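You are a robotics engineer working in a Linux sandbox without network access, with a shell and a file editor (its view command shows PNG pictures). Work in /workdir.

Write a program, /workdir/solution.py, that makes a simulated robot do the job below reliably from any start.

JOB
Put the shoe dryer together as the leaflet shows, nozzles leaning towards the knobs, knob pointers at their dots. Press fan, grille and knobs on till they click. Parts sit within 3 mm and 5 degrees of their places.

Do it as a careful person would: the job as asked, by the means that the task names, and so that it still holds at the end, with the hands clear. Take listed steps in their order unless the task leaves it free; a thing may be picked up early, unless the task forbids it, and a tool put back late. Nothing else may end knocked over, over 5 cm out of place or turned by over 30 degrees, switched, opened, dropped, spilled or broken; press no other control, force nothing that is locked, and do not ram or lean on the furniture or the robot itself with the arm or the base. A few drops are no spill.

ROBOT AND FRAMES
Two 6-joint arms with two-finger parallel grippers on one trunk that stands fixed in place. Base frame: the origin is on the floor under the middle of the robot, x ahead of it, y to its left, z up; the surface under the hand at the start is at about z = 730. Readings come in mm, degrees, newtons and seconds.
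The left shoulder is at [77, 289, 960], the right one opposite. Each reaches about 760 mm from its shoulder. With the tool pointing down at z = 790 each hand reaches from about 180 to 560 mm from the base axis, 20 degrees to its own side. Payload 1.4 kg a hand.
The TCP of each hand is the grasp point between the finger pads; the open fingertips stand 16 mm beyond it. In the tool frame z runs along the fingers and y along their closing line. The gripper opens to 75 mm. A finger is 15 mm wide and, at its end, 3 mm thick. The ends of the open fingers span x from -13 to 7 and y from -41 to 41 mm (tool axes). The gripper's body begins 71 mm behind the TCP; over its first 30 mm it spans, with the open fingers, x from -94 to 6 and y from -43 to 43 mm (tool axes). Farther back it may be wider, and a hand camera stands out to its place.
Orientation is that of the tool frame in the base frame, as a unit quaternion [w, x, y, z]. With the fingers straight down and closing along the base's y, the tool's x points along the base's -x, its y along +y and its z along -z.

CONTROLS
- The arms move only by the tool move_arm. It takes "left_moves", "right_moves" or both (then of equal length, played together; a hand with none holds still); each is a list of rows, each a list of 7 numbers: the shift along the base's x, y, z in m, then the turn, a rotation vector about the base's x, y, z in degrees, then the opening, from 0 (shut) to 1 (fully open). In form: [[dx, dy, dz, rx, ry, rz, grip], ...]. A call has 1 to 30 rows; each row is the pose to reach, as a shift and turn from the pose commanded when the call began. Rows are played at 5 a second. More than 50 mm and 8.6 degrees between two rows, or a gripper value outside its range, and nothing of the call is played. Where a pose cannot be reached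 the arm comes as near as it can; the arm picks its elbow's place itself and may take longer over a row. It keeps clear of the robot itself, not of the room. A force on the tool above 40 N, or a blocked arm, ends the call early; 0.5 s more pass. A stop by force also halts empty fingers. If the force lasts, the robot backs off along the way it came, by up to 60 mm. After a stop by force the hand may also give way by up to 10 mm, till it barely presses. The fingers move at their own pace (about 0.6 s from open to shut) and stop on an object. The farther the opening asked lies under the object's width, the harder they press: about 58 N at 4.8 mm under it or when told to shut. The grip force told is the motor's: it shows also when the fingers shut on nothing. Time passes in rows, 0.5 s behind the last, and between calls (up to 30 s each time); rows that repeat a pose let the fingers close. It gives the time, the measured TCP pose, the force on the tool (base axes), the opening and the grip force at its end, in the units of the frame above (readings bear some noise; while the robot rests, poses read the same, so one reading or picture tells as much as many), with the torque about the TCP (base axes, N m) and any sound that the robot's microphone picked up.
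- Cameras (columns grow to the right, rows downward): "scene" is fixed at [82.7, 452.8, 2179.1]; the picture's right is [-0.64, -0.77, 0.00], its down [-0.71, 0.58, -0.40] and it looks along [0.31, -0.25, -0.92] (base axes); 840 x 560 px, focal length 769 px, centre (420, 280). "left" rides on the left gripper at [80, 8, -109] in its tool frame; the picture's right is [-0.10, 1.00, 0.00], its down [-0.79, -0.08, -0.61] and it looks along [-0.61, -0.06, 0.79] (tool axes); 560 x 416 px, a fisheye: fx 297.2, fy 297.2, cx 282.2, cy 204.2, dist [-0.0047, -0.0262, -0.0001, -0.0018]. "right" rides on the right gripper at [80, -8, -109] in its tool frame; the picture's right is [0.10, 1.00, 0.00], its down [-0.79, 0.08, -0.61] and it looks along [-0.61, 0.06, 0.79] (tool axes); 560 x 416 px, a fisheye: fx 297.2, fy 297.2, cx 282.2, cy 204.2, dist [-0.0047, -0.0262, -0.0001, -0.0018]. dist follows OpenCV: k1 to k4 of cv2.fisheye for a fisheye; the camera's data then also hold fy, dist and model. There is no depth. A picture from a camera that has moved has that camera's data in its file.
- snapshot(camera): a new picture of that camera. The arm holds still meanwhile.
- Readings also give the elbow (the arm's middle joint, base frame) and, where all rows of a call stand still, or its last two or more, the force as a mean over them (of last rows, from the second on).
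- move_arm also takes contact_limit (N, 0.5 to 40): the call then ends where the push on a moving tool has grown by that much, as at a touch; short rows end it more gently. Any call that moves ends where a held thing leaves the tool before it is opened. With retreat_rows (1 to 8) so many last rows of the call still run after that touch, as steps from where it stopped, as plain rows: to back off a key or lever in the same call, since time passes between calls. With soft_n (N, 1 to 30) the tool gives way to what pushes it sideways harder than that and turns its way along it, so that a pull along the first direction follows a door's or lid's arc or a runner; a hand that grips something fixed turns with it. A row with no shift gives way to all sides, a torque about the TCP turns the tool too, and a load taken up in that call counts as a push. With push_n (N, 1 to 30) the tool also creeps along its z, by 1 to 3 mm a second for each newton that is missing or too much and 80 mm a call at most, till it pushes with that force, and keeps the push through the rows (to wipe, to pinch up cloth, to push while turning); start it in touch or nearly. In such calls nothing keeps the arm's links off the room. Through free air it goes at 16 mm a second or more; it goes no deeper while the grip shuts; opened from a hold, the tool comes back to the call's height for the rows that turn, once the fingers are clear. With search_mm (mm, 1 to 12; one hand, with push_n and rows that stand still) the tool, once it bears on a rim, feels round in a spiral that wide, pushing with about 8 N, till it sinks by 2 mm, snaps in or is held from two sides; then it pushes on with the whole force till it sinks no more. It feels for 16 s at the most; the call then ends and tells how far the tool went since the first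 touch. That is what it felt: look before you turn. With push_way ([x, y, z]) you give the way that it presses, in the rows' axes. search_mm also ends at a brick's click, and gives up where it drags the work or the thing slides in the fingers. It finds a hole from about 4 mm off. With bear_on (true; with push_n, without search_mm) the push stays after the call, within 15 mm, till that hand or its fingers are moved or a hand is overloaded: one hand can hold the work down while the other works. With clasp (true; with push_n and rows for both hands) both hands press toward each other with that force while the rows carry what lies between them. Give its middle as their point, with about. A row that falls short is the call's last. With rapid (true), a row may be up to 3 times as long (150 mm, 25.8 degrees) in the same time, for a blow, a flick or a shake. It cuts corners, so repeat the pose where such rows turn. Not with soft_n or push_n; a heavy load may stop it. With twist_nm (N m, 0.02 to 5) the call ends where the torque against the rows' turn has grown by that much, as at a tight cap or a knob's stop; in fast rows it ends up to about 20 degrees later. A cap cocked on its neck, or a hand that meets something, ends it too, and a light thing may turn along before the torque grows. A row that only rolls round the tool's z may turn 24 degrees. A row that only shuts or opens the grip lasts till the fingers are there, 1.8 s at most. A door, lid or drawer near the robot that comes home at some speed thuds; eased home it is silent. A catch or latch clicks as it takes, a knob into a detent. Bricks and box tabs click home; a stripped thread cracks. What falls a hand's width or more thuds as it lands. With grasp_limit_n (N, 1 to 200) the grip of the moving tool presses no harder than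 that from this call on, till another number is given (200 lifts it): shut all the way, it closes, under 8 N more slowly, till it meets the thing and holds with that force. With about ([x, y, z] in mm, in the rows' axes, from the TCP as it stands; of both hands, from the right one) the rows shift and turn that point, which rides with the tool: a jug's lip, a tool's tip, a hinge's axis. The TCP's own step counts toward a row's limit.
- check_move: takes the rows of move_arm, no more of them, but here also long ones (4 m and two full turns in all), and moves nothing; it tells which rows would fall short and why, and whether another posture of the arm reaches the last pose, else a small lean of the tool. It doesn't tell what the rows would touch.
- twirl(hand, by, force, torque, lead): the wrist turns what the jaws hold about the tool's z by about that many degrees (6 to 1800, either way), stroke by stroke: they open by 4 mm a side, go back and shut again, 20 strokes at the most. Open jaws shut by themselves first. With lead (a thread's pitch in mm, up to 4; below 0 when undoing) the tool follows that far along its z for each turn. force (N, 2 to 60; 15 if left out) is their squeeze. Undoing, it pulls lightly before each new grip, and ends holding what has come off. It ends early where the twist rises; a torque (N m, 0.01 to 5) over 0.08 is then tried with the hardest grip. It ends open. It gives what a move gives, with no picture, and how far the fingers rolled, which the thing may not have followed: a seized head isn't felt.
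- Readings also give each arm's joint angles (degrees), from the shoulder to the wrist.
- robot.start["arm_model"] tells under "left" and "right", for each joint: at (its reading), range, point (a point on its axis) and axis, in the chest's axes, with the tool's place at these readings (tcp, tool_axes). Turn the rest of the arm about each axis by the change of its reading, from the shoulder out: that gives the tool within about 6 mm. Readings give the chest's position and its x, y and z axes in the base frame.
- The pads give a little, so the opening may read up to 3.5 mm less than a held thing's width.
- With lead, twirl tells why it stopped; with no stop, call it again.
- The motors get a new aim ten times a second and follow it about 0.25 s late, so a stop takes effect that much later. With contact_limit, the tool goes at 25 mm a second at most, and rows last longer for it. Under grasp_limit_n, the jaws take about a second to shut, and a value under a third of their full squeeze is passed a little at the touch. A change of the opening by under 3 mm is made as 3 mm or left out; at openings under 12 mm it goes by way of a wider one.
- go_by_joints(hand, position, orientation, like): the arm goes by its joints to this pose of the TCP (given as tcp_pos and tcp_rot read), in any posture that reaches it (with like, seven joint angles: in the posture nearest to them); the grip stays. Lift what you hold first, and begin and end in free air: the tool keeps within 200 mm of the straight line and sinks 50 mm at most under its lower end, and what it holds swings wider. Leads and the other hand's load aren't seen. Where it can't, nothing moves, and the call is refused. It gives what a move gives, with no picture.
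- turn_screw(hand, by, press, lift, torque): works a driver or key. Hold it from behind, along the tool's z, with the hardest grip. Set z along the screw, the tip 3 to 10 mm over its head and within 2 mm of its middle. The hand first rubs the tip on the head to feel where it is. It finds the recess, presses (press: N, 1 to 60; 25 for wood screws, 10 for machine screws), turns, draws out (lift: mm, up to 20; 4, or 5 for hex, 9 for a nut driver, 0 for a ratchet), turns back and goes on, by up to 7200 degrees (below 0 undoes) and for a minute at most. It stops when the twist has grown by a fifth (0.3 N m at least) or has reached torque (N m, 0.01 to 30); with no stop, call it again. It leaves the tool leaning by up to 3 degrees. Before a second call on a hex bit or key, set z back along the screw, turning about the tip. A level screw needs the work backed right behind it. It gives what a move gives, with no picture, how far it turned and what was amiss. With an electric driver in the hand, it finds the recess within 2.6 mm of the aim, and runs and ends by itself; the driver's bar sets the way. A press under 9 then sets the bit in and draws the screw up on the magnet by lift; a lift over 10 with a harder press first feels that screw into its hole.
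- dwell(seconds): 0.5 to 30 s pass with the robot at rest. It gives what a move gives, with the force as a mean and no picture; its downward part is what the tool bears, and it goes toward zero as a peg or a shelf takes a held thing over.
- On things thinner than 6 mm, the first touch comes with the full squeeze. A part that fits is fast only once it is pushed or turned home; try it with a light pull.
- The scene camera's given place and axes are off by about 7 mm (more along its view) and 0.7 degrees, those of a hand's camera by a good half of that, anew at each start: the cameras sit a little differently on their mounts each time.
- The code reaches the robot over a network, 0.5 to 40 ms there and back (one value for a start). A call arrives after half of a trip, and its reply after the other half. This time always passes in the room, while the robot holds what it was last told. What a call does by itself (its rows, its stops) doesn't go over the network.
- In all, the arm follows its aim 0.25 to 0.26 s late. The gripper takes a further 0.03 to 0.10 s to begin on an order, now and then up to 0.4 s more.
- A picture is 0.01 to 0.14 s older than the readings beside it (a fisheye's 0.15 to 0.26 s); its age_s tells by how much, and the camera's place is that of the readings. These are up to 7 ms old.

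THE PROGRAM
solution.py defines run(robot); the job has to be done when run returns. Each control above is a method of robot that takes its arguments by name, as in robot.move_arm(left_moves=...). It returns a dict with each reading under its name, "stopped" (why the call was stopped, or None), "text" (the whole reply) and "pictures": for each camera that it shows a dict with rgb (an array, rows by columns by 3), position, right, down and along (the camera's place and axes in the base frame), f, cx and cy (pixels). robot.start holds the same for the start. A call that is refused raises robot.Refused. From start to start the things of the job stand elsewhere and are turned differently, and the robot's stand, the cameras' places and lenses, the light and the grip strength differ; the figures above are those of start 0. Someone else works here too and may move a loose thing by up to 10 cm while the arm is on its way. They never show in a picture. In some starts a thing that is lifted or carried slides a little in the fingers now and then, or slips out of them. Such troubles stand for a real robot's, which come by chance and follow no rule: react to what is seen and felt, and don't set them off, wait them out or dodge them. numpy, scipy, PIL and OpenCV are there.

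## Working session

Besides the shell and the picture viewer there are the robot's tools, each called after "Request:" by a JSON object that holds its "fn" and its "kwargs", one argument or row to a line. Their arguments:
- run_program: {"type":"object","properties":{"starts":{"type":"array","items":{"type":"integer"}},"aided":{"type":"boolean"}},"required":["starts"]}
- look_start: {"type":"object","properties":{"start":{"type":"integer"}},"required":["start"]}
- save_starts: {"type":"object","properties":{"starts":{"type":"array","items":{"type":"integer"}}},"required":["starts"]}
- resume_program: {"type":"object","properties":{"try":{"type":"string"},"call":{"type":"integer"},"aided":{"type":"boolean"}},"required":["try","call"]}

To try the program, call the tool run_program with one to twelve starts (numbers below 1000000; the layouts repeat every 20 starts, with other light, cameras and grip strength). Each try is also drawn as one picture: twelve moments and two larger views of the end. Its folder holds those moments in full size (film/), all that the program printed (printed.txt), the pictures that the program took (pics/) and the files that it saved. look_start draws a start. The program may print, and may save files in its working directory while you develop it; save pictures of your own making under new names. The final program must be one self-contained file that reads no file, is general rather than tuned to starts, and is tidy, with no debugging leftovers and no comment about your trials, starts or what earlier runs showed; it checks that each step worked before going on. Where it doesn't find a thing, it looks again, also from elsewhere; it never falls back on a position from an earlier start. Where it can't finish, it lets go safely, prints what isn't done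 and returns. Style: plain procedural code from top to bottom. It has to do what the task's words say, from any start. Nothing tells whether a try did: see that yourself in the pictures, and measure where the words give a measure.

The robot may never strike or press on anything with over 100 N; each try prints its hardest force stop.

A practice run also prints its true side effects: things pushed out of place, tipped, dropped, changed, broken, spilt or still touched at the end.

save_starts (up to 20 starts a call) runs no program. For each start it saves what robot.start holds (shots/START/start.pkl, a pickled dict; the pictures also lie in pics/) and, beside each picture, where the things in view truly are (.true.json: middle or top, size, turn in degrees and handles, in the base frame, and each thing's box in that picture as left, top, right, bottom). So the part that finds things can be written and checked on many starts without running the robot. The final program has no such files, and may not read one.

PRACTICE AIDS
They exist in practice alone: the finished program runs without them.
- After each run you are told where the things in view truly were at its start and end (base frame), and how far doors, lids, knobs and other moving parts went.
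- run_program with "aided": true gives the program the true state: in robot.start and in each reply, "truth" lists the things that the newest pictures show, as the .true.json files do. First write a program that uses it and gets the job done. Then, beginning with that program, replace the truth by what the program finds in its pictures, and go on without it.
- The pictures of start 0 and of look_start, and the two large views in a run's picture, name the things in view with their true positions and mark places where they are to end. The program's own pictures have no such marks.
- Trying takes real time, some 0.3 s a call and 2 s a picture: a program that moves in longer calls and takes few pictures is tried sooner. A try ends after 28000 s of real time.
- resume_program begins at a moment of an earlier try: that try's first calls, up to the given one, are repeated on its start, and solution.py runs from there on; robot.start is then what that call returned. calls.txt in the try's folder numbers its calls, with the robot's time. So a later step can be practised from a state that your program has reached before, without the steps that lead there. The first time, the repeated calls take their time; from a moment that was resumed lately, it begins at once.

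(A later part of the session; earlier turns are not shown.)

```bash
cd /workdir && cat src/m5_shapes.py src/m6_travel.py
```

```text
# ---------------------------------------------------------------- the parts' shapes

GROUND_HUE, WHITE, UNSURE, GREY, TEAL, GREEN, YELLOW, ORANGE, RED, BLUE = range(10)
SPIGOT = 18
SPIGOT_SECTIONS = [(9.3, 13.2, 2, 0), (10.8, 14.7, 3, 3.2), (10.8, 14.7, 3, SPIGOT)]
# Sections of the nozzle: x and z of the middle, lean, half sizes, corner radius.
NOZZLE_SECTIONS = [(0, 18, 0, 13.7, 17.5, 4.4), (0, 32, 8, 13.7, 17.5, 5.5), (-1.9, 45.4, 19, 13, 18.1, 6),
                   (-8.3, 58.3, 31, 10.3, 20.1, 6.5), (-19.8, 70.3, 42, 7.5, 20.9, 6),
                   (-33, 79.7, 49, 4.6, 18, 4), (-42, 84.3, 55, 1.2, 9, 1)]


def ring(half_x, half_y, corner, z, count=16):
    angles = (np.arange(count) + 0.5) * 2 * np.pi / count
    out = np.stack([np.cos(angles), np.sin(angles)], 1)
    flat = np.sign(out) * [half_x - corner, half_y - corner] + out * corner / np.cos(np.pi / count)
    return np.column_stack([flat, np.full(count, z)])


def along_edges(starts, ends, *normals):
    """Rows of (point, tangent, normals...) every few mm along the edges."""
    rows = []
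    for start, end, *sides in zip(starts, ends, *normals):
        count = int(norm(end - start) / 3.5) + 1
        rows += [np.concatenate([start + (end - start) * (k + 0.5) / count, unit(end - start), *sides])
                 for k in range(count)]
    return np.array(rows)


def convex_edges(rings):
    """Rows of (point, tangent, the two faces' normals) on the outward edges of a skin over the rings."""
    rings = np.array(rings)
    rings = np.concatenate([0 * rings[:1] + rings[0].mean(0), rings, 0 * rings[:1] + rings[-1].mean(0)])
    ahead = np.roll(rings, -1, 1)
    faces = unit(np.cross(ahead[1:] - rings[:-1], rings[1:] - ahead[:-1]))
    edges = [(rings[1:-2], rings[2:-1], np.roll(faces, 1, 1)[1:-1], faces[1:-1]),
             (ahead[1:-1], rings[1:-1], faces[:-1], faces[1:])]
    rows = np.vstack([along_edges(*(column.reshape(-1, 3) for column in edge)) for edge in edges])
    return rows[np.sum(np.cross(rows[:, 6:9], rows[:, 9:]) * rows[:, 3:6], 1) > 0.01]


def new_shape(hue, rings, solids, marks=None):
    """Edges, solids and sample points of a part. marks: a ring on its top that is darker inside."""
    edges = convex_edges(rings)
    outward = unit(edges[:, 6:9] + edges[:, 9:])
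    picks = [0]
    while len(picks) < 56:
        picks.append(int(norm(edges[:, None, :3] - edges[picks, :3], axis=2).min(1).argmax()))
    points = edges[picks, :3]
    return {'hue': hue, 'edges': edges, 'solids': solids, 'middle': points.mean(0),
            'marks': np.zeros((0, 6)) if marks is None else along_edges(marks, np.roll(marks, -1, 0)),
            'inside': points - 2.5 * outward[picks], 'outside': points + 9 * outward[picks],
            'spheres': np.column_stack([points - 2 * outward[picks], np.full(len(picks), 2.0)])}


def duct_shape(length):
    sections = SPIGOT_SECTIONS + [(13.9, 17.9, 4.4, SPIGOT), (13.9, 17.9, 4.4, length)]
    solids = [solid(0, 0, 10.8, 14.7, 0, SPIGOT, 3), solid(0, 0, 13.9, 17.9, SPIGOT, length, 4.4)]
    return new_shape(GREY, [ring(*section) for section in sections], solids, ring(11.15, 15.15, 3, length))


def nozzle_shape():
    rings = [ring(*section) for section in SPIGOT_SECTIONS]
    rings += [carry(shift(x, 0, z) @ rot(Y, -lean), ring(*size, 0)) for x, z, lean, *size in NOZZLE_SECTIONS]
    solids = [solid(0, 0, 10.8, 14.7, 0, SPIGOT, 3)]
    for low, high in zip(np.array(NOZZLE_SECTIONS), np.array(NOZZLE_SECTIONS)[1:]):
        (dx, dz), (x, z, _, half_x, half_y, corner) = (high - low)[:2], (low + high) / 2
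        piece = solid(0, 0, half_x, half_y, -np.hypot(dx, dz) / 2, np.hypot(dx, dz) / 2, corner)
        solids += moved(shift(x, 0, z) @ rot(Y, np.degrees(np.arctan2(dx, dz))), [piece])
    return new_shape(TEAL, rings, solids)


def round_shape(hue, outline):
    """A turned part from its outline of (radius, z), two entries for each step."""
    steps = zip(outline[::2], outline[1::2])
    solids = [solid(0, 0, (r0 + r1) / 2, (r0 + r1) / 2, z0, z1, (r0 + r1) / 2) for (r0, z0), (r1, z1) in steps]
    return new_shape(hue, [ring(r, r, r, z, 32) for r, z in outline], solids)


KNOB_OUTLINE = [(13.3, 0), (11.15, 17.6)]
SHAPES = {
    'fan wheel': round_shape(ORANGE, [(30.3, 0), (30.3, 14), (7.75, 14), (7.75, 25)]),
    'dust filter': round_shape(YELLOW, [(38.1, 0), (38.1, 3.2), (7.6, 3.2), (7.6, 13.7)]),
    'grille': round_shape(GREY, [(38.2, 0), (38.2, 5.8), (42.9, 5.8), (42.9, 12.5), (10, 12.5), (10, 27)]),
    'cartridge': new_shape(GREEN, [ring(18, 6, 2.4, z) for z in (0, 44)], [solid(0, 0, 18, 6, 0, 44, 2.4)]),
    'heat knob': round_shape(RED, KNOB_OUTLINE),
    'timer knob': round_shape(BLUE, KNOB_OUTLINE),
    'long duct': duct_shape(103),
    'short duct': duct_shape(78),
    'nozzle': nozzle_shape(),
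}
COUNTS = {'cartridge': 2, 'long duct': 4, 'short duct': 2, 'nozzle': 4}


# ---------------------------------------------------------------- keeping clear and getting about

HAND_SPHERES = np.array([[x, y, -70, 16] for x in (-81, -56, -31, -7) for y in (-31, -10, 10, 31)]
                        + [[-44, 0, -105, 34], [-44, 0, -135, 36], [-44, 0, -168, 55], [81, 0, -121, 29]]
                        + [[x, 0, -122, 19] for x in (0, 25, 50)], float)
LIFTS = (0, 8, 18, 32)
AIM = unit(np.array([-0.3, 0, 0.95]))


def gripper_spheres(opening):
    """Rows of (x, y, z, radius) that cover the gripper in its tool frame."""
    rows = []
    for z in (14.5, 9, 3, -4, -12, -21, -32, -45, -58):
        front, back, inner, outer = (np.interp(-z, -FINGER_Z, sizes)
                                     for sizes in (FINGER_FRONT, FINGER_BACK, FINGER_INNER, FINGER_OUTER))
        radius = (outer - inner) / 2
        for x in np.linspace(back + radius, front - radius, int((front - back) / (5 + radius)) + 2):
            rows += [[x, side * (opening / 2 + inner + radius), z, radius] for side in (1, -1)]
    return np.vstack([rows, HAND_SPHERES])


def sphere_clearance(poses, spheres, solids, enough=40):
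    """Least room between the spheres, carried by each pose, and the solids."""
    middle = (spheres[:, :3].max(0) + spheres[:, :3].min(0)) / 2
    span = np.max(norm(spheres[:, :3] - middle, axis=1) + spheres[:, 3])
    centres, hubs = carry(poses, spheres[:, :3]), carry(poses, [middle])[:, 0]
    room = np.full(len(poses), float(enough))
    for body in solids:
        near = np.flatnonzero(distance_to(body, hubs) - span < np.maximum(room, 0) - 1e9 * (room < -8))
        if len(near):
            room[near] = np.minimum(room[near], np.min(distance_to(body, centres[near]) - spheres[:, 3], 1))
    return room


def arm_clearance(arm, joints, spheres, solids):
    """Least room of the gripper's spheres and the forearm, for each set of joint readings."""
    elbow, wrist, _, tool = (arm['root'] @ link for link in links(arm['side'], joints + arm['offsets']))
    forearm = np.array([[0, 0, -back, 50] for back in (0, 50, 100, 150)], float)
    return np.minimum(sphere_clearance(tool, spheres, solids), sphere_clearance(wrist, forearm, solids))


def robot_shelf(arm):
    return moved(arm['root'] @ rot(Z, arm['offsets'][0] / 2), [solid(0, 0, 165, 440, 840, 885)])


def loose_solids(world, without=()):
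    """Solids of the leaflet and of the parts whose places are known."""
    solids = list(world['leaflet'])
    for part in world['parts']:
        if part['pose'] is not None and not any(part is other for other in without):
            solids += moved(part['pose'], SHAPES[part['kind']]['solids'])
    return solids


def obstacles(world, arm, without=()):
    return GROUND + FIXTURES + robot_shelf(arm) + world['unseen'] + loose_solids(world, without)


def load_spheres(arm):
    """The gripper's spheres as it is now, with those of the part it holds."""
    spheres = gripper_spheres(arm['width'])
    if arm['held'] is None:
        return spheres
    load = SHAPES[arm['held']['kind']]['spheres']
    return np.vstack([spheres, np.column_stack([carry(arm['in hand'], load[:, :3]), load[:, 3]])])


def travel(world, arm, goal, margin=14):
    """Take the arm to the goal joint readings along a free way. True if it got there."""
    solids, spheres, start = obstacles(world, arm), load_spheres(arm), arm['joints']
    ends = tool_pose(arm, np.array([start, goal]))[:, :3, 3]
    at_ends = arm_clearance(arm, np.array([start, goal]), spheres, solids)
    known = {}

    def is_free(a, b):
        key = a.tobytes() + b.tobytes()
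        if key not in known:
            path = np.linspace(a, b, int(np.abs(b - a) @ [1, 1, 0.8, 0.5, 0.4, 0.3] / 1.2) + 2)
            away = norm(tool_pose(arm, path)[:, None, :3, 3] - ends, axis=2)
            needed = np.minimum(margin, np.min(at_ends - 1.5 + 0.12 * away, 1))
            known[key] = np.all(arm_clearance(arm, path, spheres, solids) > needed)
        return known[key]

    raised = [[end - [0, lift, 0, 0, 0, 0] for lift in LIFTS] for end in (start, goal)]
    routes = sorted(([start, a, b, goal] for a in raised[0] for b in raised[1]), key=lambda r: -r[1][1] - r[2][1])
    for wide in np.repeat([8, 16, 30], 40):
        a, b = (np.clip(end + world['random'].normal([0, -wide, 0, 0, 0, 0], wide), JOINT_LOW + 3, JOINT_HIGH - 3)
                for end in (start, goal))
        routes.append([start, a, b, goal])
    for route in routes:
        if is_free(*route[:2]) and is_free(*route[2:]) and is_free(*route[1:3]):
            return follow(world, arm, route[1:], pace=1.0 if arm['held'] is None else 0.8)
    return False


def park(world, arm):
    """Get an arm out of the way, beside its shoulder."""
    goal = np.array([40.0 * arm['side'], -5, 105, 65, 0, 0])
    return np.abs(arm['joints'] - goal).max() < 3 or travel(world, arm, goal)


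def use_arm(world, arm):
    for other in world['arms']:
        if other is not arm:
            park(world, other)


def viewpoints(world, arm, targets, distances, count):
    """Random free postures from which the arm's camera is aimed at one of the targets."""
    random = world['random']
    aimed = rot(Y, np.degrees(np.arctan2(-AIM[X], AIM[Z]))) @ shift(*-arm['mount'][:3, 3])
    poses = (shift(*targets[random.integers(len(targets), size=count)].T) @ rot(Z, random.uniform(0, 360, count))
             @ rot(Y, 180 - 58 * np.sqrt(random.random(count))) @ rot(Z, random.uniform(0, 360, count))
             @ shift(z=-random.uniform(*distances, count)) @ aimed)
    joints = joints_for(arm, poses[joint_room(arm, poses) > 8])
    joints = joints[(np.abs(joints[:, 0] - 10 * arm['side']) < 65) & (np.abs(joints[:, 4]) < 60)]
    return joints[arm_clearance(arm, joints, load_spheres(arm), obstacles(world, arm)) > 20]


def choose_views(world, arms, points, distances, count, earlier=(), without=()):
    """Postures (arm, joints) that together show the points from near and from many sides."""
    choices = [(arm, joints) for arm in arms for joints in viewpoints(world, arm, points, distances, 2500)[:250]]
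    if not choices:
        return []
    screens = FIXTURES + robot_shelf(arms[0]) + loose_solids(world, without)
    cameras = np.array([tool_pose(arm, joints) @ arm['mount'] for arm, joints in choices] + list(earlier))
    local = carry(inv(cameras), points)
    across, down = (np.degrees(np.arctan2(local[..., k], np.hypot(local[..., 1 - k], local[..., Z]))) for k in (X, Y))
    seen = (local[..., Z] > 0) & (np.hypot(across, 1.2 * down) < 47) & (down > -35) & (down < 0.6 * np.abs(across) - 9)
    for k, camera in enumerate(cameras):
        seen[k, seen[k]] = ~hidden(camera[:3, 3], points[seen[k]], screens)
    rays = cameras[:, None, :3, 3] - points
    worth = seen * np.minimum(distances[0] / norm(rays, axis=2), 1) * np.minimum(unit(rays)[..., Z] / 0.7, 1)
    novelty, need = np.full(seen.shape, 45.0), np.ones(len(points))
    picked = list(range(len(choices), len(cameras)))
    for turn in range(len(earlier) + count):
        if turn == len(picked):
            gain = (worth * novelty * need).sum(1)[:len(choices)]
            effort = [np.abs(joints - arm['joints']).max() for arm, joints in choices]
            picked.append(int(np.argmax(gain / (1 + np.array(effort) / 900))))
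        k = picked[turn]
        novelty = np.where(seen[k], np.minimum(novelty, angle_between(rays, rays[k])), novelty)
        need *= 1 - 0.5 * worth[k]
    return [choices[k] for k in dict.fromkeys(picked[len(earlier):])]


def in_short_order(choices):
    """The postures arm by arm, each followed by its nearest."""
    ordered, waiting = [], list(choices)
    while waiting:
        arm, joints = ordered[-1] if ordered else (waiting[0][0], waiting[0][0]['joints'])
        costs = [np.abs(j - joints).max() if a is arm else 999 + np.abs(j - a['joints']).max() for a, j in waiting]
        ordered.append(waiting.pop(int(np.argmin(costs))))
    return ordered


def look(world, arm):
    view = take_view(world, arm)
    anchor(arm, view, (4, 2.5, 1.5), robot_shelf(arm) + loose_solids(world))
    return view


def look_from(world, choices):
    views = []
    for arm, joints in in_short_order(choices):
        use_arm(world, arm)
        if travel(world, arm, joints):
            views.append(look(world, arm))
    return views


def find_kit(world, arm):
    """Calibrate an arm against the base from a ring of postures above it. True if the base was found."""
    use_arm(world, arm)
    for x, y in ((0, 0), (0, 130), (0, -130), (110, 0), (-110, 0)):
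        pose = shift(x - 70, y, 175) @ rot(Y, -15) @ DOWN
        if joint_room(arm, pose) > 5 and follow(world, arm, [joints_for(arm, pose)]):
            view = take_view(world, arm)
            view['pose'], quality = find_base(view)
            if quality > 0.45 and anchor(arm, view, (8, 5, 3, 2, 1.5), []):
                break
    else:
        return False
    points = np.array([[x, y, 0.0] for x in (-60, 0, 60) for y in (-100, 0, 100)])
    for _, joints in in_short_order(choose_views(world, [arm], points, (230, 300), 6, [view['pose']])):
        if travel(world, arm, joints, margin=30):
            view = take_view(world, arm)
            pose, quality = find_base(view)
            view['pose'] = pose if quality > 0.45 else view['pose']
            anchor(arm, view, (8, 5, 3, 2, 1.5), [])
    return len(arm['sightings']) >= 4
```

```bash
cd /workdir && cat src/m7_seeing.py; cat dev.py rec.py solution.py t10.py t11.py
```

```text
# ---------------------------------------------------------------- finding the parts

WOOD_TINT = np.array([1.19, 1, 0.74])
HUE_SECTORS = {TEAL: (160, 207, 0.36), GREEN: (213, 257, 0.45), YELLOW: (262, 288, 0.55), ORANGE: (290, 329, 0.58),
               RED: (330, 380, 0.35), BLUE: (95, 155, 0.22)}
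MAT = solid(166, -172, 44, 203, TABLE, TABLE + 1)
LEAFLET_WIDTH, LEAFLET_HEIGHT, LEAFLET_LEAN = 420, 297, 27.5
CELL = 4.0
SURE_ENOUGH = 0.55
WHOLE_TABLE = np.array([[-310, -590, TABLE + 1], [350, 610, 66]])


def corners_of(body):
    signs = np.array([[x, y, z] for x in (-1, 0, 1) for y in (-1, -0.5, 0, 0.5, 1) for z in (-1, 1)])
    return carry(body[0], signs * body[1])


def covered_by(view, solids):
    """Which pixels show one of the solids."""
    image = np.zeros(view['open'].shape, np.uint8)
    for body in solids:
        fill_hull(image, project(view, corners_of(body)))
    return image > 0


def board_colours(view):
    points = np.array([[x, y, BOARD] for x in range(-190, 121, 15) for y in range(-380, 381, 15)])
    pixels = project(view, points[~hidden(view['pose'][:3, 3], points, FIXTURES, 3)])
    return sample(view['rgb'], pixels)[sample(view['open'], pixels) > 0.99]


def label_hues(view, tint, papers):
    """Give each pixel its hue class. On the base, the mat and the papers only dark grey counts as grey."""
    rgb = cv2.GaussianBlur(view['rgb'], (0, 0), 0.7) * (WOOD_TINT / tint).astype(np.float32) + 6
    redness, blueness = np.log(rgb[..., 0] / rgb[..., 1]), np.log(rgb[..., 2] / rgb[..., 1])
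    strength, angle = np.hypot(redness, blueness), (np.degrees(np.arctan2(blueness, redness)) - 60) % 360 + 60
    neutral = (redness > -0.085) & (0.5 * redness - 0.85 * blueness < 0.17) & (strength < 0.25)
    ground = ~neutral & (strength < 0.45) & (view['open'] > 0)
    light = rgb[..., 1] / np.median(rgb[..., 1][ground] if ground.sum() > 500 else rgb[..., 1])
    hues = np.full(light.shape, GROUND_HUE, np.uint8)
    hues[covered_by(view, FIXTURES[1:])] = UNSURE
    hues[neutral | ((light < 0.3) & (strength < 0.33) & (redness > -0.1))] = GREY
    hues[neutral & (light > 1.5)] = WHITE
    for surface, share in [([BASE], 0.35), ([MAT], 0.65), (papers, 0.5)]:
        area = covered_by(view, surface) & (hues == GREY)
        lit = covered_by(view, surface) & neutral & (view['open'] > 0)
        if lit.any():
            hues[area & (light > share * np.percentile(light[lit], 70))] = UNSURE
    for hue, (first, last, least) in HUE_SECTORS.items():
        hues[(angle > first) & (angle < last) & (strength > least)] = hue
    rims = cv2.morphologyEx((hues == YELLOW).astype(np.uint8), cv2.MORPH_CLOSE, np.ones((5, 5), np.uint8))
    for outline in cv2.findContours(rims, cv2.RETR_EXTERNAL, cv2.CHAIN_APPROX_SIMPLE)[0]:
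        cv2.fillConvexPoly(rims, cv2.convexHull(outline), 1)
    hues[(rims > 0) & (hues <= GREY)] = YELLOW
    view['hues'], view['pale'] = hues, (neutral & (light > 0.9)).astype(np.float32)


def hues_at(view, points, screens):
    """The hue class that the view shows for each point, -1 where it doesn't show the point."""
    height, width = view['open'].shape
    column, row = np.clip(np.rint(project(view, points)), 0, [width - 1, height - 1]).astype(int).T
    hues = np.where(view['open'][row, column] > 0, view['hues'][row, column].astype(np.int8), -1)
    shown = np.flatnonzero(hues >= 0)
    hues[shown[hidden(view['pose'][:3, 3], points[shown], screens)]] = -1
    return hues


def count_votes(views, points, screens):
    """How many views show each hue class at each point."""
    votes = np.zeros((BLUE + 2, len(points)), np.uint8)
    for view in views:
        votes[hues_at(view, points, screens), np.arange(len(points))] += 1
    return votes[:-1]


def support(votes, hue):
    """From -1 to 1: how well the votes agree that there is a thing of this hue."""
    votes = votes.astype(np.float32)
    against = votes[GROUND_HUE] + votes[WHITE] + 0.15 * (votes[UNSURE:].sum(0) - votes[hue])
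    return (votes[hue] - against) / (votes[hue] + against + 1)


def climb(score, poses, spreads, random, tries=120):
    """The best pose found by shaking the best of the given ones by ever smaller (6-number) spreads."""
    for wobble in spreads:
        best = poses[np.argsort(-score(poses))[:6]]
        poses = best[random.integers(len(best), size=tries)]
        steps = random.normal(0, 1, (tries, 6)) * wobble
        poses[:, :3, :3] = Rotation.from_rotvec(steps[:, 3:], degrees=True).as_matrix() @ poses[:, :3, :3]
        poses[:, :3, 3] += steps[:, :3]
        poses = np.concatenate([best, poses])
    scores = score(poses)
    return poses[scores.argmax()], scores.max()


def find_leaflet(views, random):
    """Solids of the leaflet's card and its strut; none if no view shows it."""
    lean, half = rot(Y, LEAFLET_LEAN), LEAFLET_WIDTH / 2
    border = [(y, z, 0, out) for y in np.linspace(-half + 20, half - 20, 9) for z, out in ((0, -1), (LEAFLET_HEIGHT, 1))]
    border += [(side * half, z, side, 0) for side in (-1, 1) for z in np.linspace(15, LEAFLET_HEIGHT - 15, 8)]
    border = np.array(border)
    points = [carry(lean, np.column_stack([0 * border[:, 0], border[:, :2] + way * border[:, 2:]]))
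              for way in (-5, -40, 5, 25)]
    points, signs = np.vstack(points), np.repeat([1, 1, -1, -1], len(border))

    def score(poses):
        total = np.zeros(len(poses))
        for view in views:
            pixels = project(view, carry(poses, points))
            total += ((sample(view['pale'], pixels) - 0.5) * sample(view['open'], pixels)) @ signs
        return total

    x, y, yaw = np.mgrid[130:341:30, -450:481:30, -24:25:8].reshape(3, -1)
    pose, merit = climb(score, shift(x, y, TABLE) @ rot(Z, yaw), np.outer([12, 8, 5, 3, 2, 1], [1, 1, 0, 0, 0, 0.3]), random)
    card = moved(pose @ lean, [solid(2, 0, 3, half + 1, 0, LEAFLET_HEIGHT)])
    strut = moved(pose @ shift(x=181) @ rot(Y, -20), [solid(0, 0, 4, half - 5, 0, 215)])
    return card + strut if merit > 40 else []


def edge_evidence(view, shape, pose, reach, screens):
    """Find the shape's outline in a view: its points, their pixel offsets and slopes, and which were found."""
    eye = carry(inv(pose), view['pose'][:3, 3])
    edges, marks = shape['edges'], shape['marks']
    facing = [np.sum((eye - edges[:, :3]) * edges[:, k:k + 3], 1) for k in (6, 9)]
    outline = facing[0] * facing[1] < 0
    edges = edges[outline, :6] * np.where(facing[1][outline, None] > 0, [1, 1, 1, -1, -1, -1], 1)
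    edges = edges[~hidden(eye, edges[:, :3], shape['solids'], -0.7)]
    marks = marks[unit(eye - marks[:, :3])[:, Z] > 0.35]
    is_mark = np.repeat([False, True], [len(edges), len(marks)])
    points = carry(pose, np.vstack([edges, marks])[:, :3])
    pixels, normals, slopes = edge_geometry(view, points, np.vstack([edges, marks])[:, 3:] @ pose[:3, :3].T)
    shown = (sample(view['open'], pixels) > 0.99) & ~hidden(view['pose'][:3, 3], points, screens, 0.5)
    points, pixels, normals, slopes, is_mark = (a[shown] for a in (points, pixels, normals, slopes, is_mark))
    offsets = np.arange(-reach - 2.25, reach + 2.3, 0.5)
    line = pixels[:, None] + offsets[:, None] * normals[:, None]
    colours = sample(view['rgb'], line)
    own = sample((view['hues'] == shape['hue']).astype(np.float32), line)
    step, middle = colours[:, 5:-2] - colours[:, 2:-5], (offsets[7:] + offsets[:-7]) / 2
    level = colours[:, 5:-2].mean(2) + colours[:, 2:-5].mean(2) + 40
    contrast = np.where(is_mark[:, None], np.maximum(step.sum(2), 0) / 2, norm(step, axis=2))
    border = np.where(is_mark[:, None], 0.7 * own[:, :-7], own[:, :-7] * (1.25 - own[:, 7:]) + 0.05)
    found, merit = best_peak(contrast, middle, border * np.exp(-0.5 * (middle / reach) ** 2) / level)
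    return points, found, slopes, merit > 0.035


def fit_shape(views, shape, pose, reaches, screens, prior=None):
    """Move the pose till the shape's outline lies on the pictures' edges; also gives information and fit."""
    pivot = shift(*shape['middle'])
    start = pose = pose @ pivot
    prior = spread(10, 15) if prior is None else prior
    for reach in reaches:
        evidence = [edge_evidence(view, shape, pose @ inv(pivot), reach, screens) for view in views]
        points, offsets, slopes, found = (np.concatenate(column) for column in zip(*evidence))
        rows = motion_rows(points[found], slopes[found], pose[:3, 3])
        step, information = robust_step(rows, offsets[found], 0.25 + reach / 5, prior, gap(pose, start))
        pose = nudge(pose, step)
    fit = np.sum(np.exp(-0.5 * ((offsets[found] - rows @ step) / 0.6) ** 2)) / (len(points) + 20)
    return pose @ inv(pivot), information, fit


def look_alikes(kind):
    """Moves that take a part into poses that look much the same."""
    middle = shift(*SHAPES[kind]['middle'])
    flips = [np.eye(4), rot(Y, 180)]
    if kind.endswith('duct'):
        flips += [rot(Z, 90), rot(Z, 90) @ rot(Y, 180)]
    elif kind == 'cartridge':
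        flips = [np.eye(4), rot(Y, 90)]
    elif kind == 'nozzle':
        flips = [np.eye(4), rot(Y, -28) @ rot(X, 180) @ rot(Y, 28)]
    return [middle @ flip @ inv(middle) for flip in flips]


def showing(views, point):
    """The views that have the point in sight, nearest first."""
    near = sorted(views, key=lambda view: norm(view['pose'][:3, 3] - point))
    spots = point + 20 * np.vstack([np.eye(3), -np.eye(3)])
    return [view for view in near if np.sum(hues_at(view, spots, [BASE]) >= 0) > 2]


def solids_near(solids, point, radius):
    return [body for body in solids if distance_to(body, point) < radius]


def judge(views, kind, pose, screens, reaches=(5, 4, 3, 2, 1.5), prior=None):
    """Refine a guessed pose; gives a finding with its quality from the outline and the hues in and round it."""
    shape = SHAPES[kind]
    screens = solids_near(screens, pose[:3, 3], 260)
    pose, information, fit = fit_shape(views, shape, pose, reaches, screens, prior)
    points = carry(pose, np.vstack([shape['inside'], shape['outside']]))
    inside, outside = support(count_votes(views, points, screens), shape['hue']).reshape(2, -1)
    sunk = -min(distance_to(body, points[:len(inside)]).min() for body in GROUND + [BASE])
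    quality = fit + 0.5 * inside.mean() - 0.5 * np.maximum(outside, 0).mean() - 0.04 * max(sunk, 0)
    return {'kind': kind, 'pose': pose, 'information': information, 'fit': fit, 'quality': quality}


def best_reading(views, kind, pose, screens):
    findings = [judge(views, kind, pose @ flip, screens) for flip in look_alikes(kind)]
    best = max(findings, key=lambda finding: finding['quality'])
    return judge(views, kind, best['pose'], screens, (3, 2, 1.5))


def search_field(field, corner, kind, seed, random):
    """The pose near the seed at which a part of this kind best fills a grid of support values."""
    shape = SHAPES[kind]
    points = np.vstack([shape['inside'], shape['outside'][::2]]) - shape['middle']
    weights = np.repeat([1, -0.7], [len(shape['inside']), len(points) - len(shape['inside'])]) / len(shape['inside'])

    def score(poses):
        cells = np.clip(((carry(poses, points) - corner) / CELL + 0.5).astype(int), 0, np.array(field.shape) - 1)
        return field[cells[..., X], cells[..., Y], cells[..., Z]] @ weights

    guesses = []
    for _ in range(3):
        poses = shift(*(seed + random.normal(0, 6, (1500, 3))).T)
        poses[:, :3, :3] = Rotation.random(len(poses), random_state=random).as_matrix()
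        poses[:100, :3, :3] = rot(Z, random.uniform(0, 360, 100))[:, :3, :3]
        guesses.append(climb(score, poses, np.outer([8, 6, 5, 4, 3, 2, 1.5, 1], [1, 1, 1, 2, 2, 2]), random, 200))
    pose, merit = max(guesses, key=lambda guess: guess[1])
    return pose @ shift(*-shape['middle']), merit


def find_parts(views, wanted, region, known, random):
    """Findings, best first, of the wanted kinds {kind: count} in a box region, beside the known solids."""
    corner = region[0]
    grid = np.stack(np.meshgrid(*(np.arange(low, high, CELL) for low, high in region.T), indexing='ij'), -1)
    floor = count_votes(views, grid[:, :, 0].reshape(-1, 3), [BASE]).reshape(-1, *grid.shape[:2])
    table = cv2.erode((floor[GROUND_HUE] > floor[GREY] + floor[WHITE]).astype(np.uint8), None)
    fill_hull(table, np.argwhere(table | (distance_to(GROUND[1], grid[:, :, 0]) < 0))[:, ::-1].copy())
    free = np.repeat(cv2.dilate(table, None, iterations=5)[..., None] > 0, grid.shape[2], 2)

    def clear_out(solids, margin):
        for body in solids:
            extent = (carry(body[0], body[1] * np.array(list(np.ndindex(2, 2, 2))) * 2 - body[1]) - corner) / CELL
            block = tuple(slice(max(int(a) - 2, 0), max(int(b) + 4, 0)) for a, b in zip(extent.min(0), extent.max(0)))
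            free[block] &= distance_to(body, grid[block]) > margin

    clear_out([GROUND[1], BASE] + known, 0)
    votes = count_votes(views, grid[free], [BASE] + known[:2])
    counted, findings, screens = free.copy(), [], FIXTURES + known
    for hue in dict.fromkeys(SHAPES[kind]['hue'] for kind in wanted):
        kinds = [kind for kind in wanted if SHAPES[kind]['hue'] == hue]
        field = np.full(free.shape, -1, np.float32)
        field[counted] = support(votes, hue)
        seeds = gaussian_filter(np.maximum(field, 0), 1.6, mode='constant')
        for _ in range(2 * sum(wanted[kind] for kind in kinds) + 6):
            seed = grid[np.unravel_index(np.argmax(seeds * free), seeds.shape)]
            if np.max(seeds * free) < 0.2:
                break
            near = showing(views, seed)[:9]
            guesses = [(kind, *search_field(np.where(free, field, -0.5), corner, kind, seed, random)) for kind in kinds]
            least = max(merit for _, _, merit in guesses) - 0.3
            readings = [best_reading(near, kind, pose, screens) for kind, pose, merit in guesses if merit > least]
            best = max(readings, key=lambda finding: finding['quality'])
            if best['quality'] > SURE_ENOUGH:
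                findings.append(best)
                screens = screens + moved(best['pose'], SHAPES[best['kind']]['solids'])
                clear_out(moved(best['pose'], SHAPES[best['kind']]['solids']), 2)
                for body in moved(best['pose'], SHAPES[best['kind']]['solids']):
                    near = np.nonzero(seeds > 0.15)
                    seeds[near] *= distance_to(body, grid[near]) > 12
            near = np.nonzero(seeds > 0.15)
            seeds[near] *= norm(grid[near] - seed, axis=1) > 30
    return sorted(findings, key=lambda finding: -finding['quality'])


"""load src modules into one namespace for offline work"""
import glob,sys,pickle,time,json
import numpy as np
np.set_printoptions(precision=2,suppress=True,linewidth=170)
for _f in sorted(glob.glob('/workdir/src/m*.py')):
    exec(compile(open(_f).read(),_f,'exec'))
def mont(ims,cols,out,scale=1,labels=None):
    ims=[cv2.resize(i,None,fx=scale,fy=scale,interpolation=cv2.INTER_CUBIC if scale>1 else cv2.INTER_AREA) if scale!=1 else i.copy() for i in ims]
    H=max(i.shape[0] for i in ims);W=max(i.shape[1] for i in ims)
    rows=(len(ims)+cols-1)//cols;M=np.zeros((rows*H,cols*W,3),np.uint8)
    for k,i in enumerate(ims):
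        y,x=k//cols*H,k%cols*W;M[y:y+i.shape[0],x:x+i.shape[1]]=i
        if labels is not None: cv2.putText(M,str(labels[k]),(x+4,y+14),0,0.45,(0,255,255),1)
    cv2.imwrite(out,M)
def bgr(v):return np.ascontiguousarray(np.clip(v['rgb'],0,255).astype(np.uint8)[...,::-1])
SURVEYS={int(f.split('start')[1].split('/')[0]):f for f in sorted(glob.glob('/workdir/runs/008_*/log.pkl')+glob.glob('/workdir/runs/010_*/log.pkl')+glob.glob('/workdir/runs/*/survey.pkl'))}
def load(s):
    d=pickle.load(open(SURVEYS[s],'rb'))
    for v in d['views']:v['rgb']=v['rgb'].astype(np.float32);v['open']=v['open'].astype(np.float32)
    for a in d['arms']:set_calibration(a,a['calibration'])
    o=np.mean([inv(a['stand'])[:3,3] for a in d['arms']],0);d['origin']=np.array([round((o[0]-399)/50)*50+399,round((o[1]+59)/50)*50-59,800.])
    T={}
    for f in glob.glob(f'/workdir/shots/{s%20}/pics/*.true.json'):
        for t in json.load(open(f))['things']:T[tuple(t['centre'])]=dict(t,c=np.array(t['centre'])-d['origin'])
    d['truth']=list(T.values());return d
HC=np.array([[90,120,140],[255,255,255],[190,170,190],[30,30,30],[200,200,0],[0,200,0],[0,255,255],[0,130,255],[0,0,230],[255,60,0]],np.uint8)
def hueim(v):return HC[v['hues']]*(v['open'][...,None]>0)
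def prep(d):
    for v in d['views']:v['arm']=0 if any(np.allclose(v['joints'],q[0]) for q in d['arms'][0]['sightings']) else 1 if any(np.allclose(v['joints'],q[0]) for q in d['arms'][1]['sightings']) else int(np.argmin([norm(gap(tool_pose(a,v['joints'])@a['mount'],v['pose'])) for a in d['arms']]))
    for k,a in enumerate(d['arms']):
        c=np.median(np.vstack([board_colours(v) for v in d['views'] if v['arm']==k]),0);a['tint']=c/c[1]
    for v in d['views']:label_hues(v,d['arms'][v['arm']]['tint'],[])
    d['leaflet']=find_leaflet(d['views'],np.random.default_rng(0))
    for v in d['views']:label_hues(v,d['arms'][v['arm']]['tint'],d['leaflet'])
    return d
TN={'fan grille':'grille','charcoal cartridge':'cartridge','dryer nozzle':'nozzle'}
def bbox_centre(kind,pose):
    P=SHAPES[kind]['edges'][:,:3];return carry(pose,(P.min(0)+P.max(0))/2)
def tilt_of(pose):return np.degrees(np.arccos(np.clip(pose[2,2],-1,1)))
def tile(v,kind,pose,size=130,screens=[]):
    sh=SHAPES[kind];P=edge_evidence(v,sh,pose,2,screens);uv=project(v,P[0]);al=project(v,carry(pose,sh['inside']))
    c=(al.max(0)+al.min(0))/2;w=int(min((al.max(0)-al.min(0)).max(),300)*.65)+5
    t=cv2.resize(cv2.getRectSubPix(bgr(v),(2*w,2*w),(float(np.clip(c[0],0,559)),float(np.clip(c[1],0,415)))),(size,size),interpolation=cv2.INTER_CUBIC)
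    for u,ok in zip((uv-np.clip(c,0,[559,415]))*size/(2*w)+size/2-.5,P[3]):cv2.circle(t,(int(round(u[0])),int(round(u[1]))),0,(255,0,255) if ok else (0,255,255),-1)
    return t
"""dev: recording proxy for the robot"""
import pickle,time,cv2,numpy as np
class Rec:
    def __init__(s,robot):
        s.r=robot;s.start=robot.start;s.Refused=robot.Refused;s.log=[('start',{},robot.start)]
    def __getattr__(s,n):
        f=getattr(s.r,n)
        def g(**kw):
            r=f(**kw);s.log.append((n,kw,r));return r
        return g
    def save(s,**extra):pickle.dump(dict(log=s.log,**extra),open('log.pkl','wb'))
import sys
sys.path.insert(0,'/workdir')
from dev import *
from rec import Rec
def run(robot):
    t=time.time();r=Rec(robot);w=new_world(r)
    w['unseen']=[solid(0,0,600,900,TABLE,50),solid(450,330,300,330,TABLE,330)]
    L,Rr=w['arms'];views=[]
    for arm in w['arms']:
        follow(w,arm,[np.array([40.0*arm['side'],-5,105,65,0,0])])
    pts=np.array([[x,y,-40.] for x in range(-190,300,40) for y in range(-440,441,40) if not(abs(x)<85 and abs(y)<140)])
    for arm in w['arms']:
        if arm is Rr: Rr['kit guess']=inv(L['stand']);set_calibration(Rr,Rr['calibration'])
        ok=find_kit(w,arm);print(ok,len(arm['sightings']),end=' ')
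    for arm in w['arms']:set_opening(w,arm,0)
    ch=choose_views(w,w['arms'],pts,(260,360),20)
    views=look_from(w,sorted(ch,key=lambda c:c[0]['side']))
    for arm in w['arms']:park(w,arm);print(len(arm['sightings']),end=' ')
    for v in views:v['rgb']=v['rgb'].round().astype(np.uint8);v['open']=v['open'].astype(np.uint8)
    r.save(views=views,arms=w['arms']);print(len(views),round(time.time()-t))
from dev import *
for s in map(int,sys.argv[1:]):
    t=time.time();d=prep(load(s));V=d['views']
    F=find_parts(V,{k:COUNTS.get(k,1) for k in SHAPES},WHOLE_TABLE,d['leaflet'],np.random.default_rng(0))
    pickle.dump((F,d['leaflet']),open(f'tmp/found{s}.pkl','wb'))
    print('start',s,'time',round(time.time()-t),'n',len(F));T=list(d['truth']);ims=[];lab=[];errs=[];qs=[]
    for f in F:
        c=bbox_centre(f['kind'],f['pose']);m=[t for t in T if TN.get(t['name'],t['name'])==f['kind'] and norm(t['c']-c)<15]
        txt=f"  {f['kind']:11} q {f['quality']:.2f} fit {f['fit']:.2f} c {c.round()} tilt {tilt_of(f['pose']):.0f}"
        if m:
            T=[t for t in T if t is not m[0]];e=c-m[0]['c'];dt=tilt_of(f['pose'])-m[0]['tilt'];errs.append(e);qs.append(f['quality'])
            if f['kind']=='cartridge':dt=min(abs(dt),abs(180-tilt_of(f['pose'])-m[0]['tilt']))
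            if norm(e)>2.5 or abs(dt)>3 or f['quality']<.8:print(txt,'err',e.round(1),m[0]['tilt'])
        elif f['kind']!='grille' or f['quality']<.8:print(txt,'NO TRUTH')
        for v in showing(V,c)[:2]:ims.append(tile(v,f['kind'],f['pose']));lab.append(f"{f['quality']:.2f}")
    for t in T:print('  MISSED',t['name'],t['c'],t['tilt'])
    print('  mean',np.mean(errs,0),'sd',np.std(errs,0),'q',np.percentile(qs,[0,50]))
mont(ims,10,'tmp/a.png',1,lab)
from dev import *
d=prep(load(0));V=d['views'];ims=[]
for kind,pose in(('long duct',shift(-44,343,-59)@rot(Z,188)),('short duct',shift(-92,240,-59)@rot(Z,46)),('nozzle',shift(-48,-270,-59)@rot(Z,42)@shift(14)),('dust filter',shift(-146,-355,-59)),('cartridge',shift(29,346,-59)@rot(Z,89))):
    W=showing(V,pose[:3,3])[:7];f=judge(W,kind,pose,FIXTURES);print(kind,f['fit'],f['quality'],gap(pose,f['pose']))
    for v in W:ims.append(tile(v,kind,f['pose'],210,FIXTURES))
    ims+=[ims[-1]*0]*(7-len(W))
mont(ims,7,'tmp/a.png')
```

```bash
cd /workdir && sed -i 's/r.save(views=views,arms=w\[.arms.\]);/pickle.dump(dict(views=views,arms=w["arms"]),open("survey.pkl","wb"));/' solution.py && tail -3 solution.py && ls runs && df -h . | tail -1 && ls start0/pics
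```

```text
    for arm in w['arms']:park(w,arm);print(len(arm['sightings']),end=' ')
    for v in views:v['rgb']=v['rgb'].round().astype(np.uint8);v['open']=v['open'].astype(np.uint8)
    pickle.dump(dict(views=views,arms=w["arms"]),open("survey.pkl","wb"));print(len(views),round(time.time()-t))
002_start1
003_start0
004_start5
005_start9
006_start5
007_start0
008_start0
008_start12
009_start12
010_start1
010_start14
010_start16
010_start17
010_start19
010_start2
010_start3
010_start4
010_start8
/dev/vda        252G  2.6G   79G   4% /
000_left.json
000_left.png
000_right.json
000_right.png
000_scene.json
000_scene.png
```

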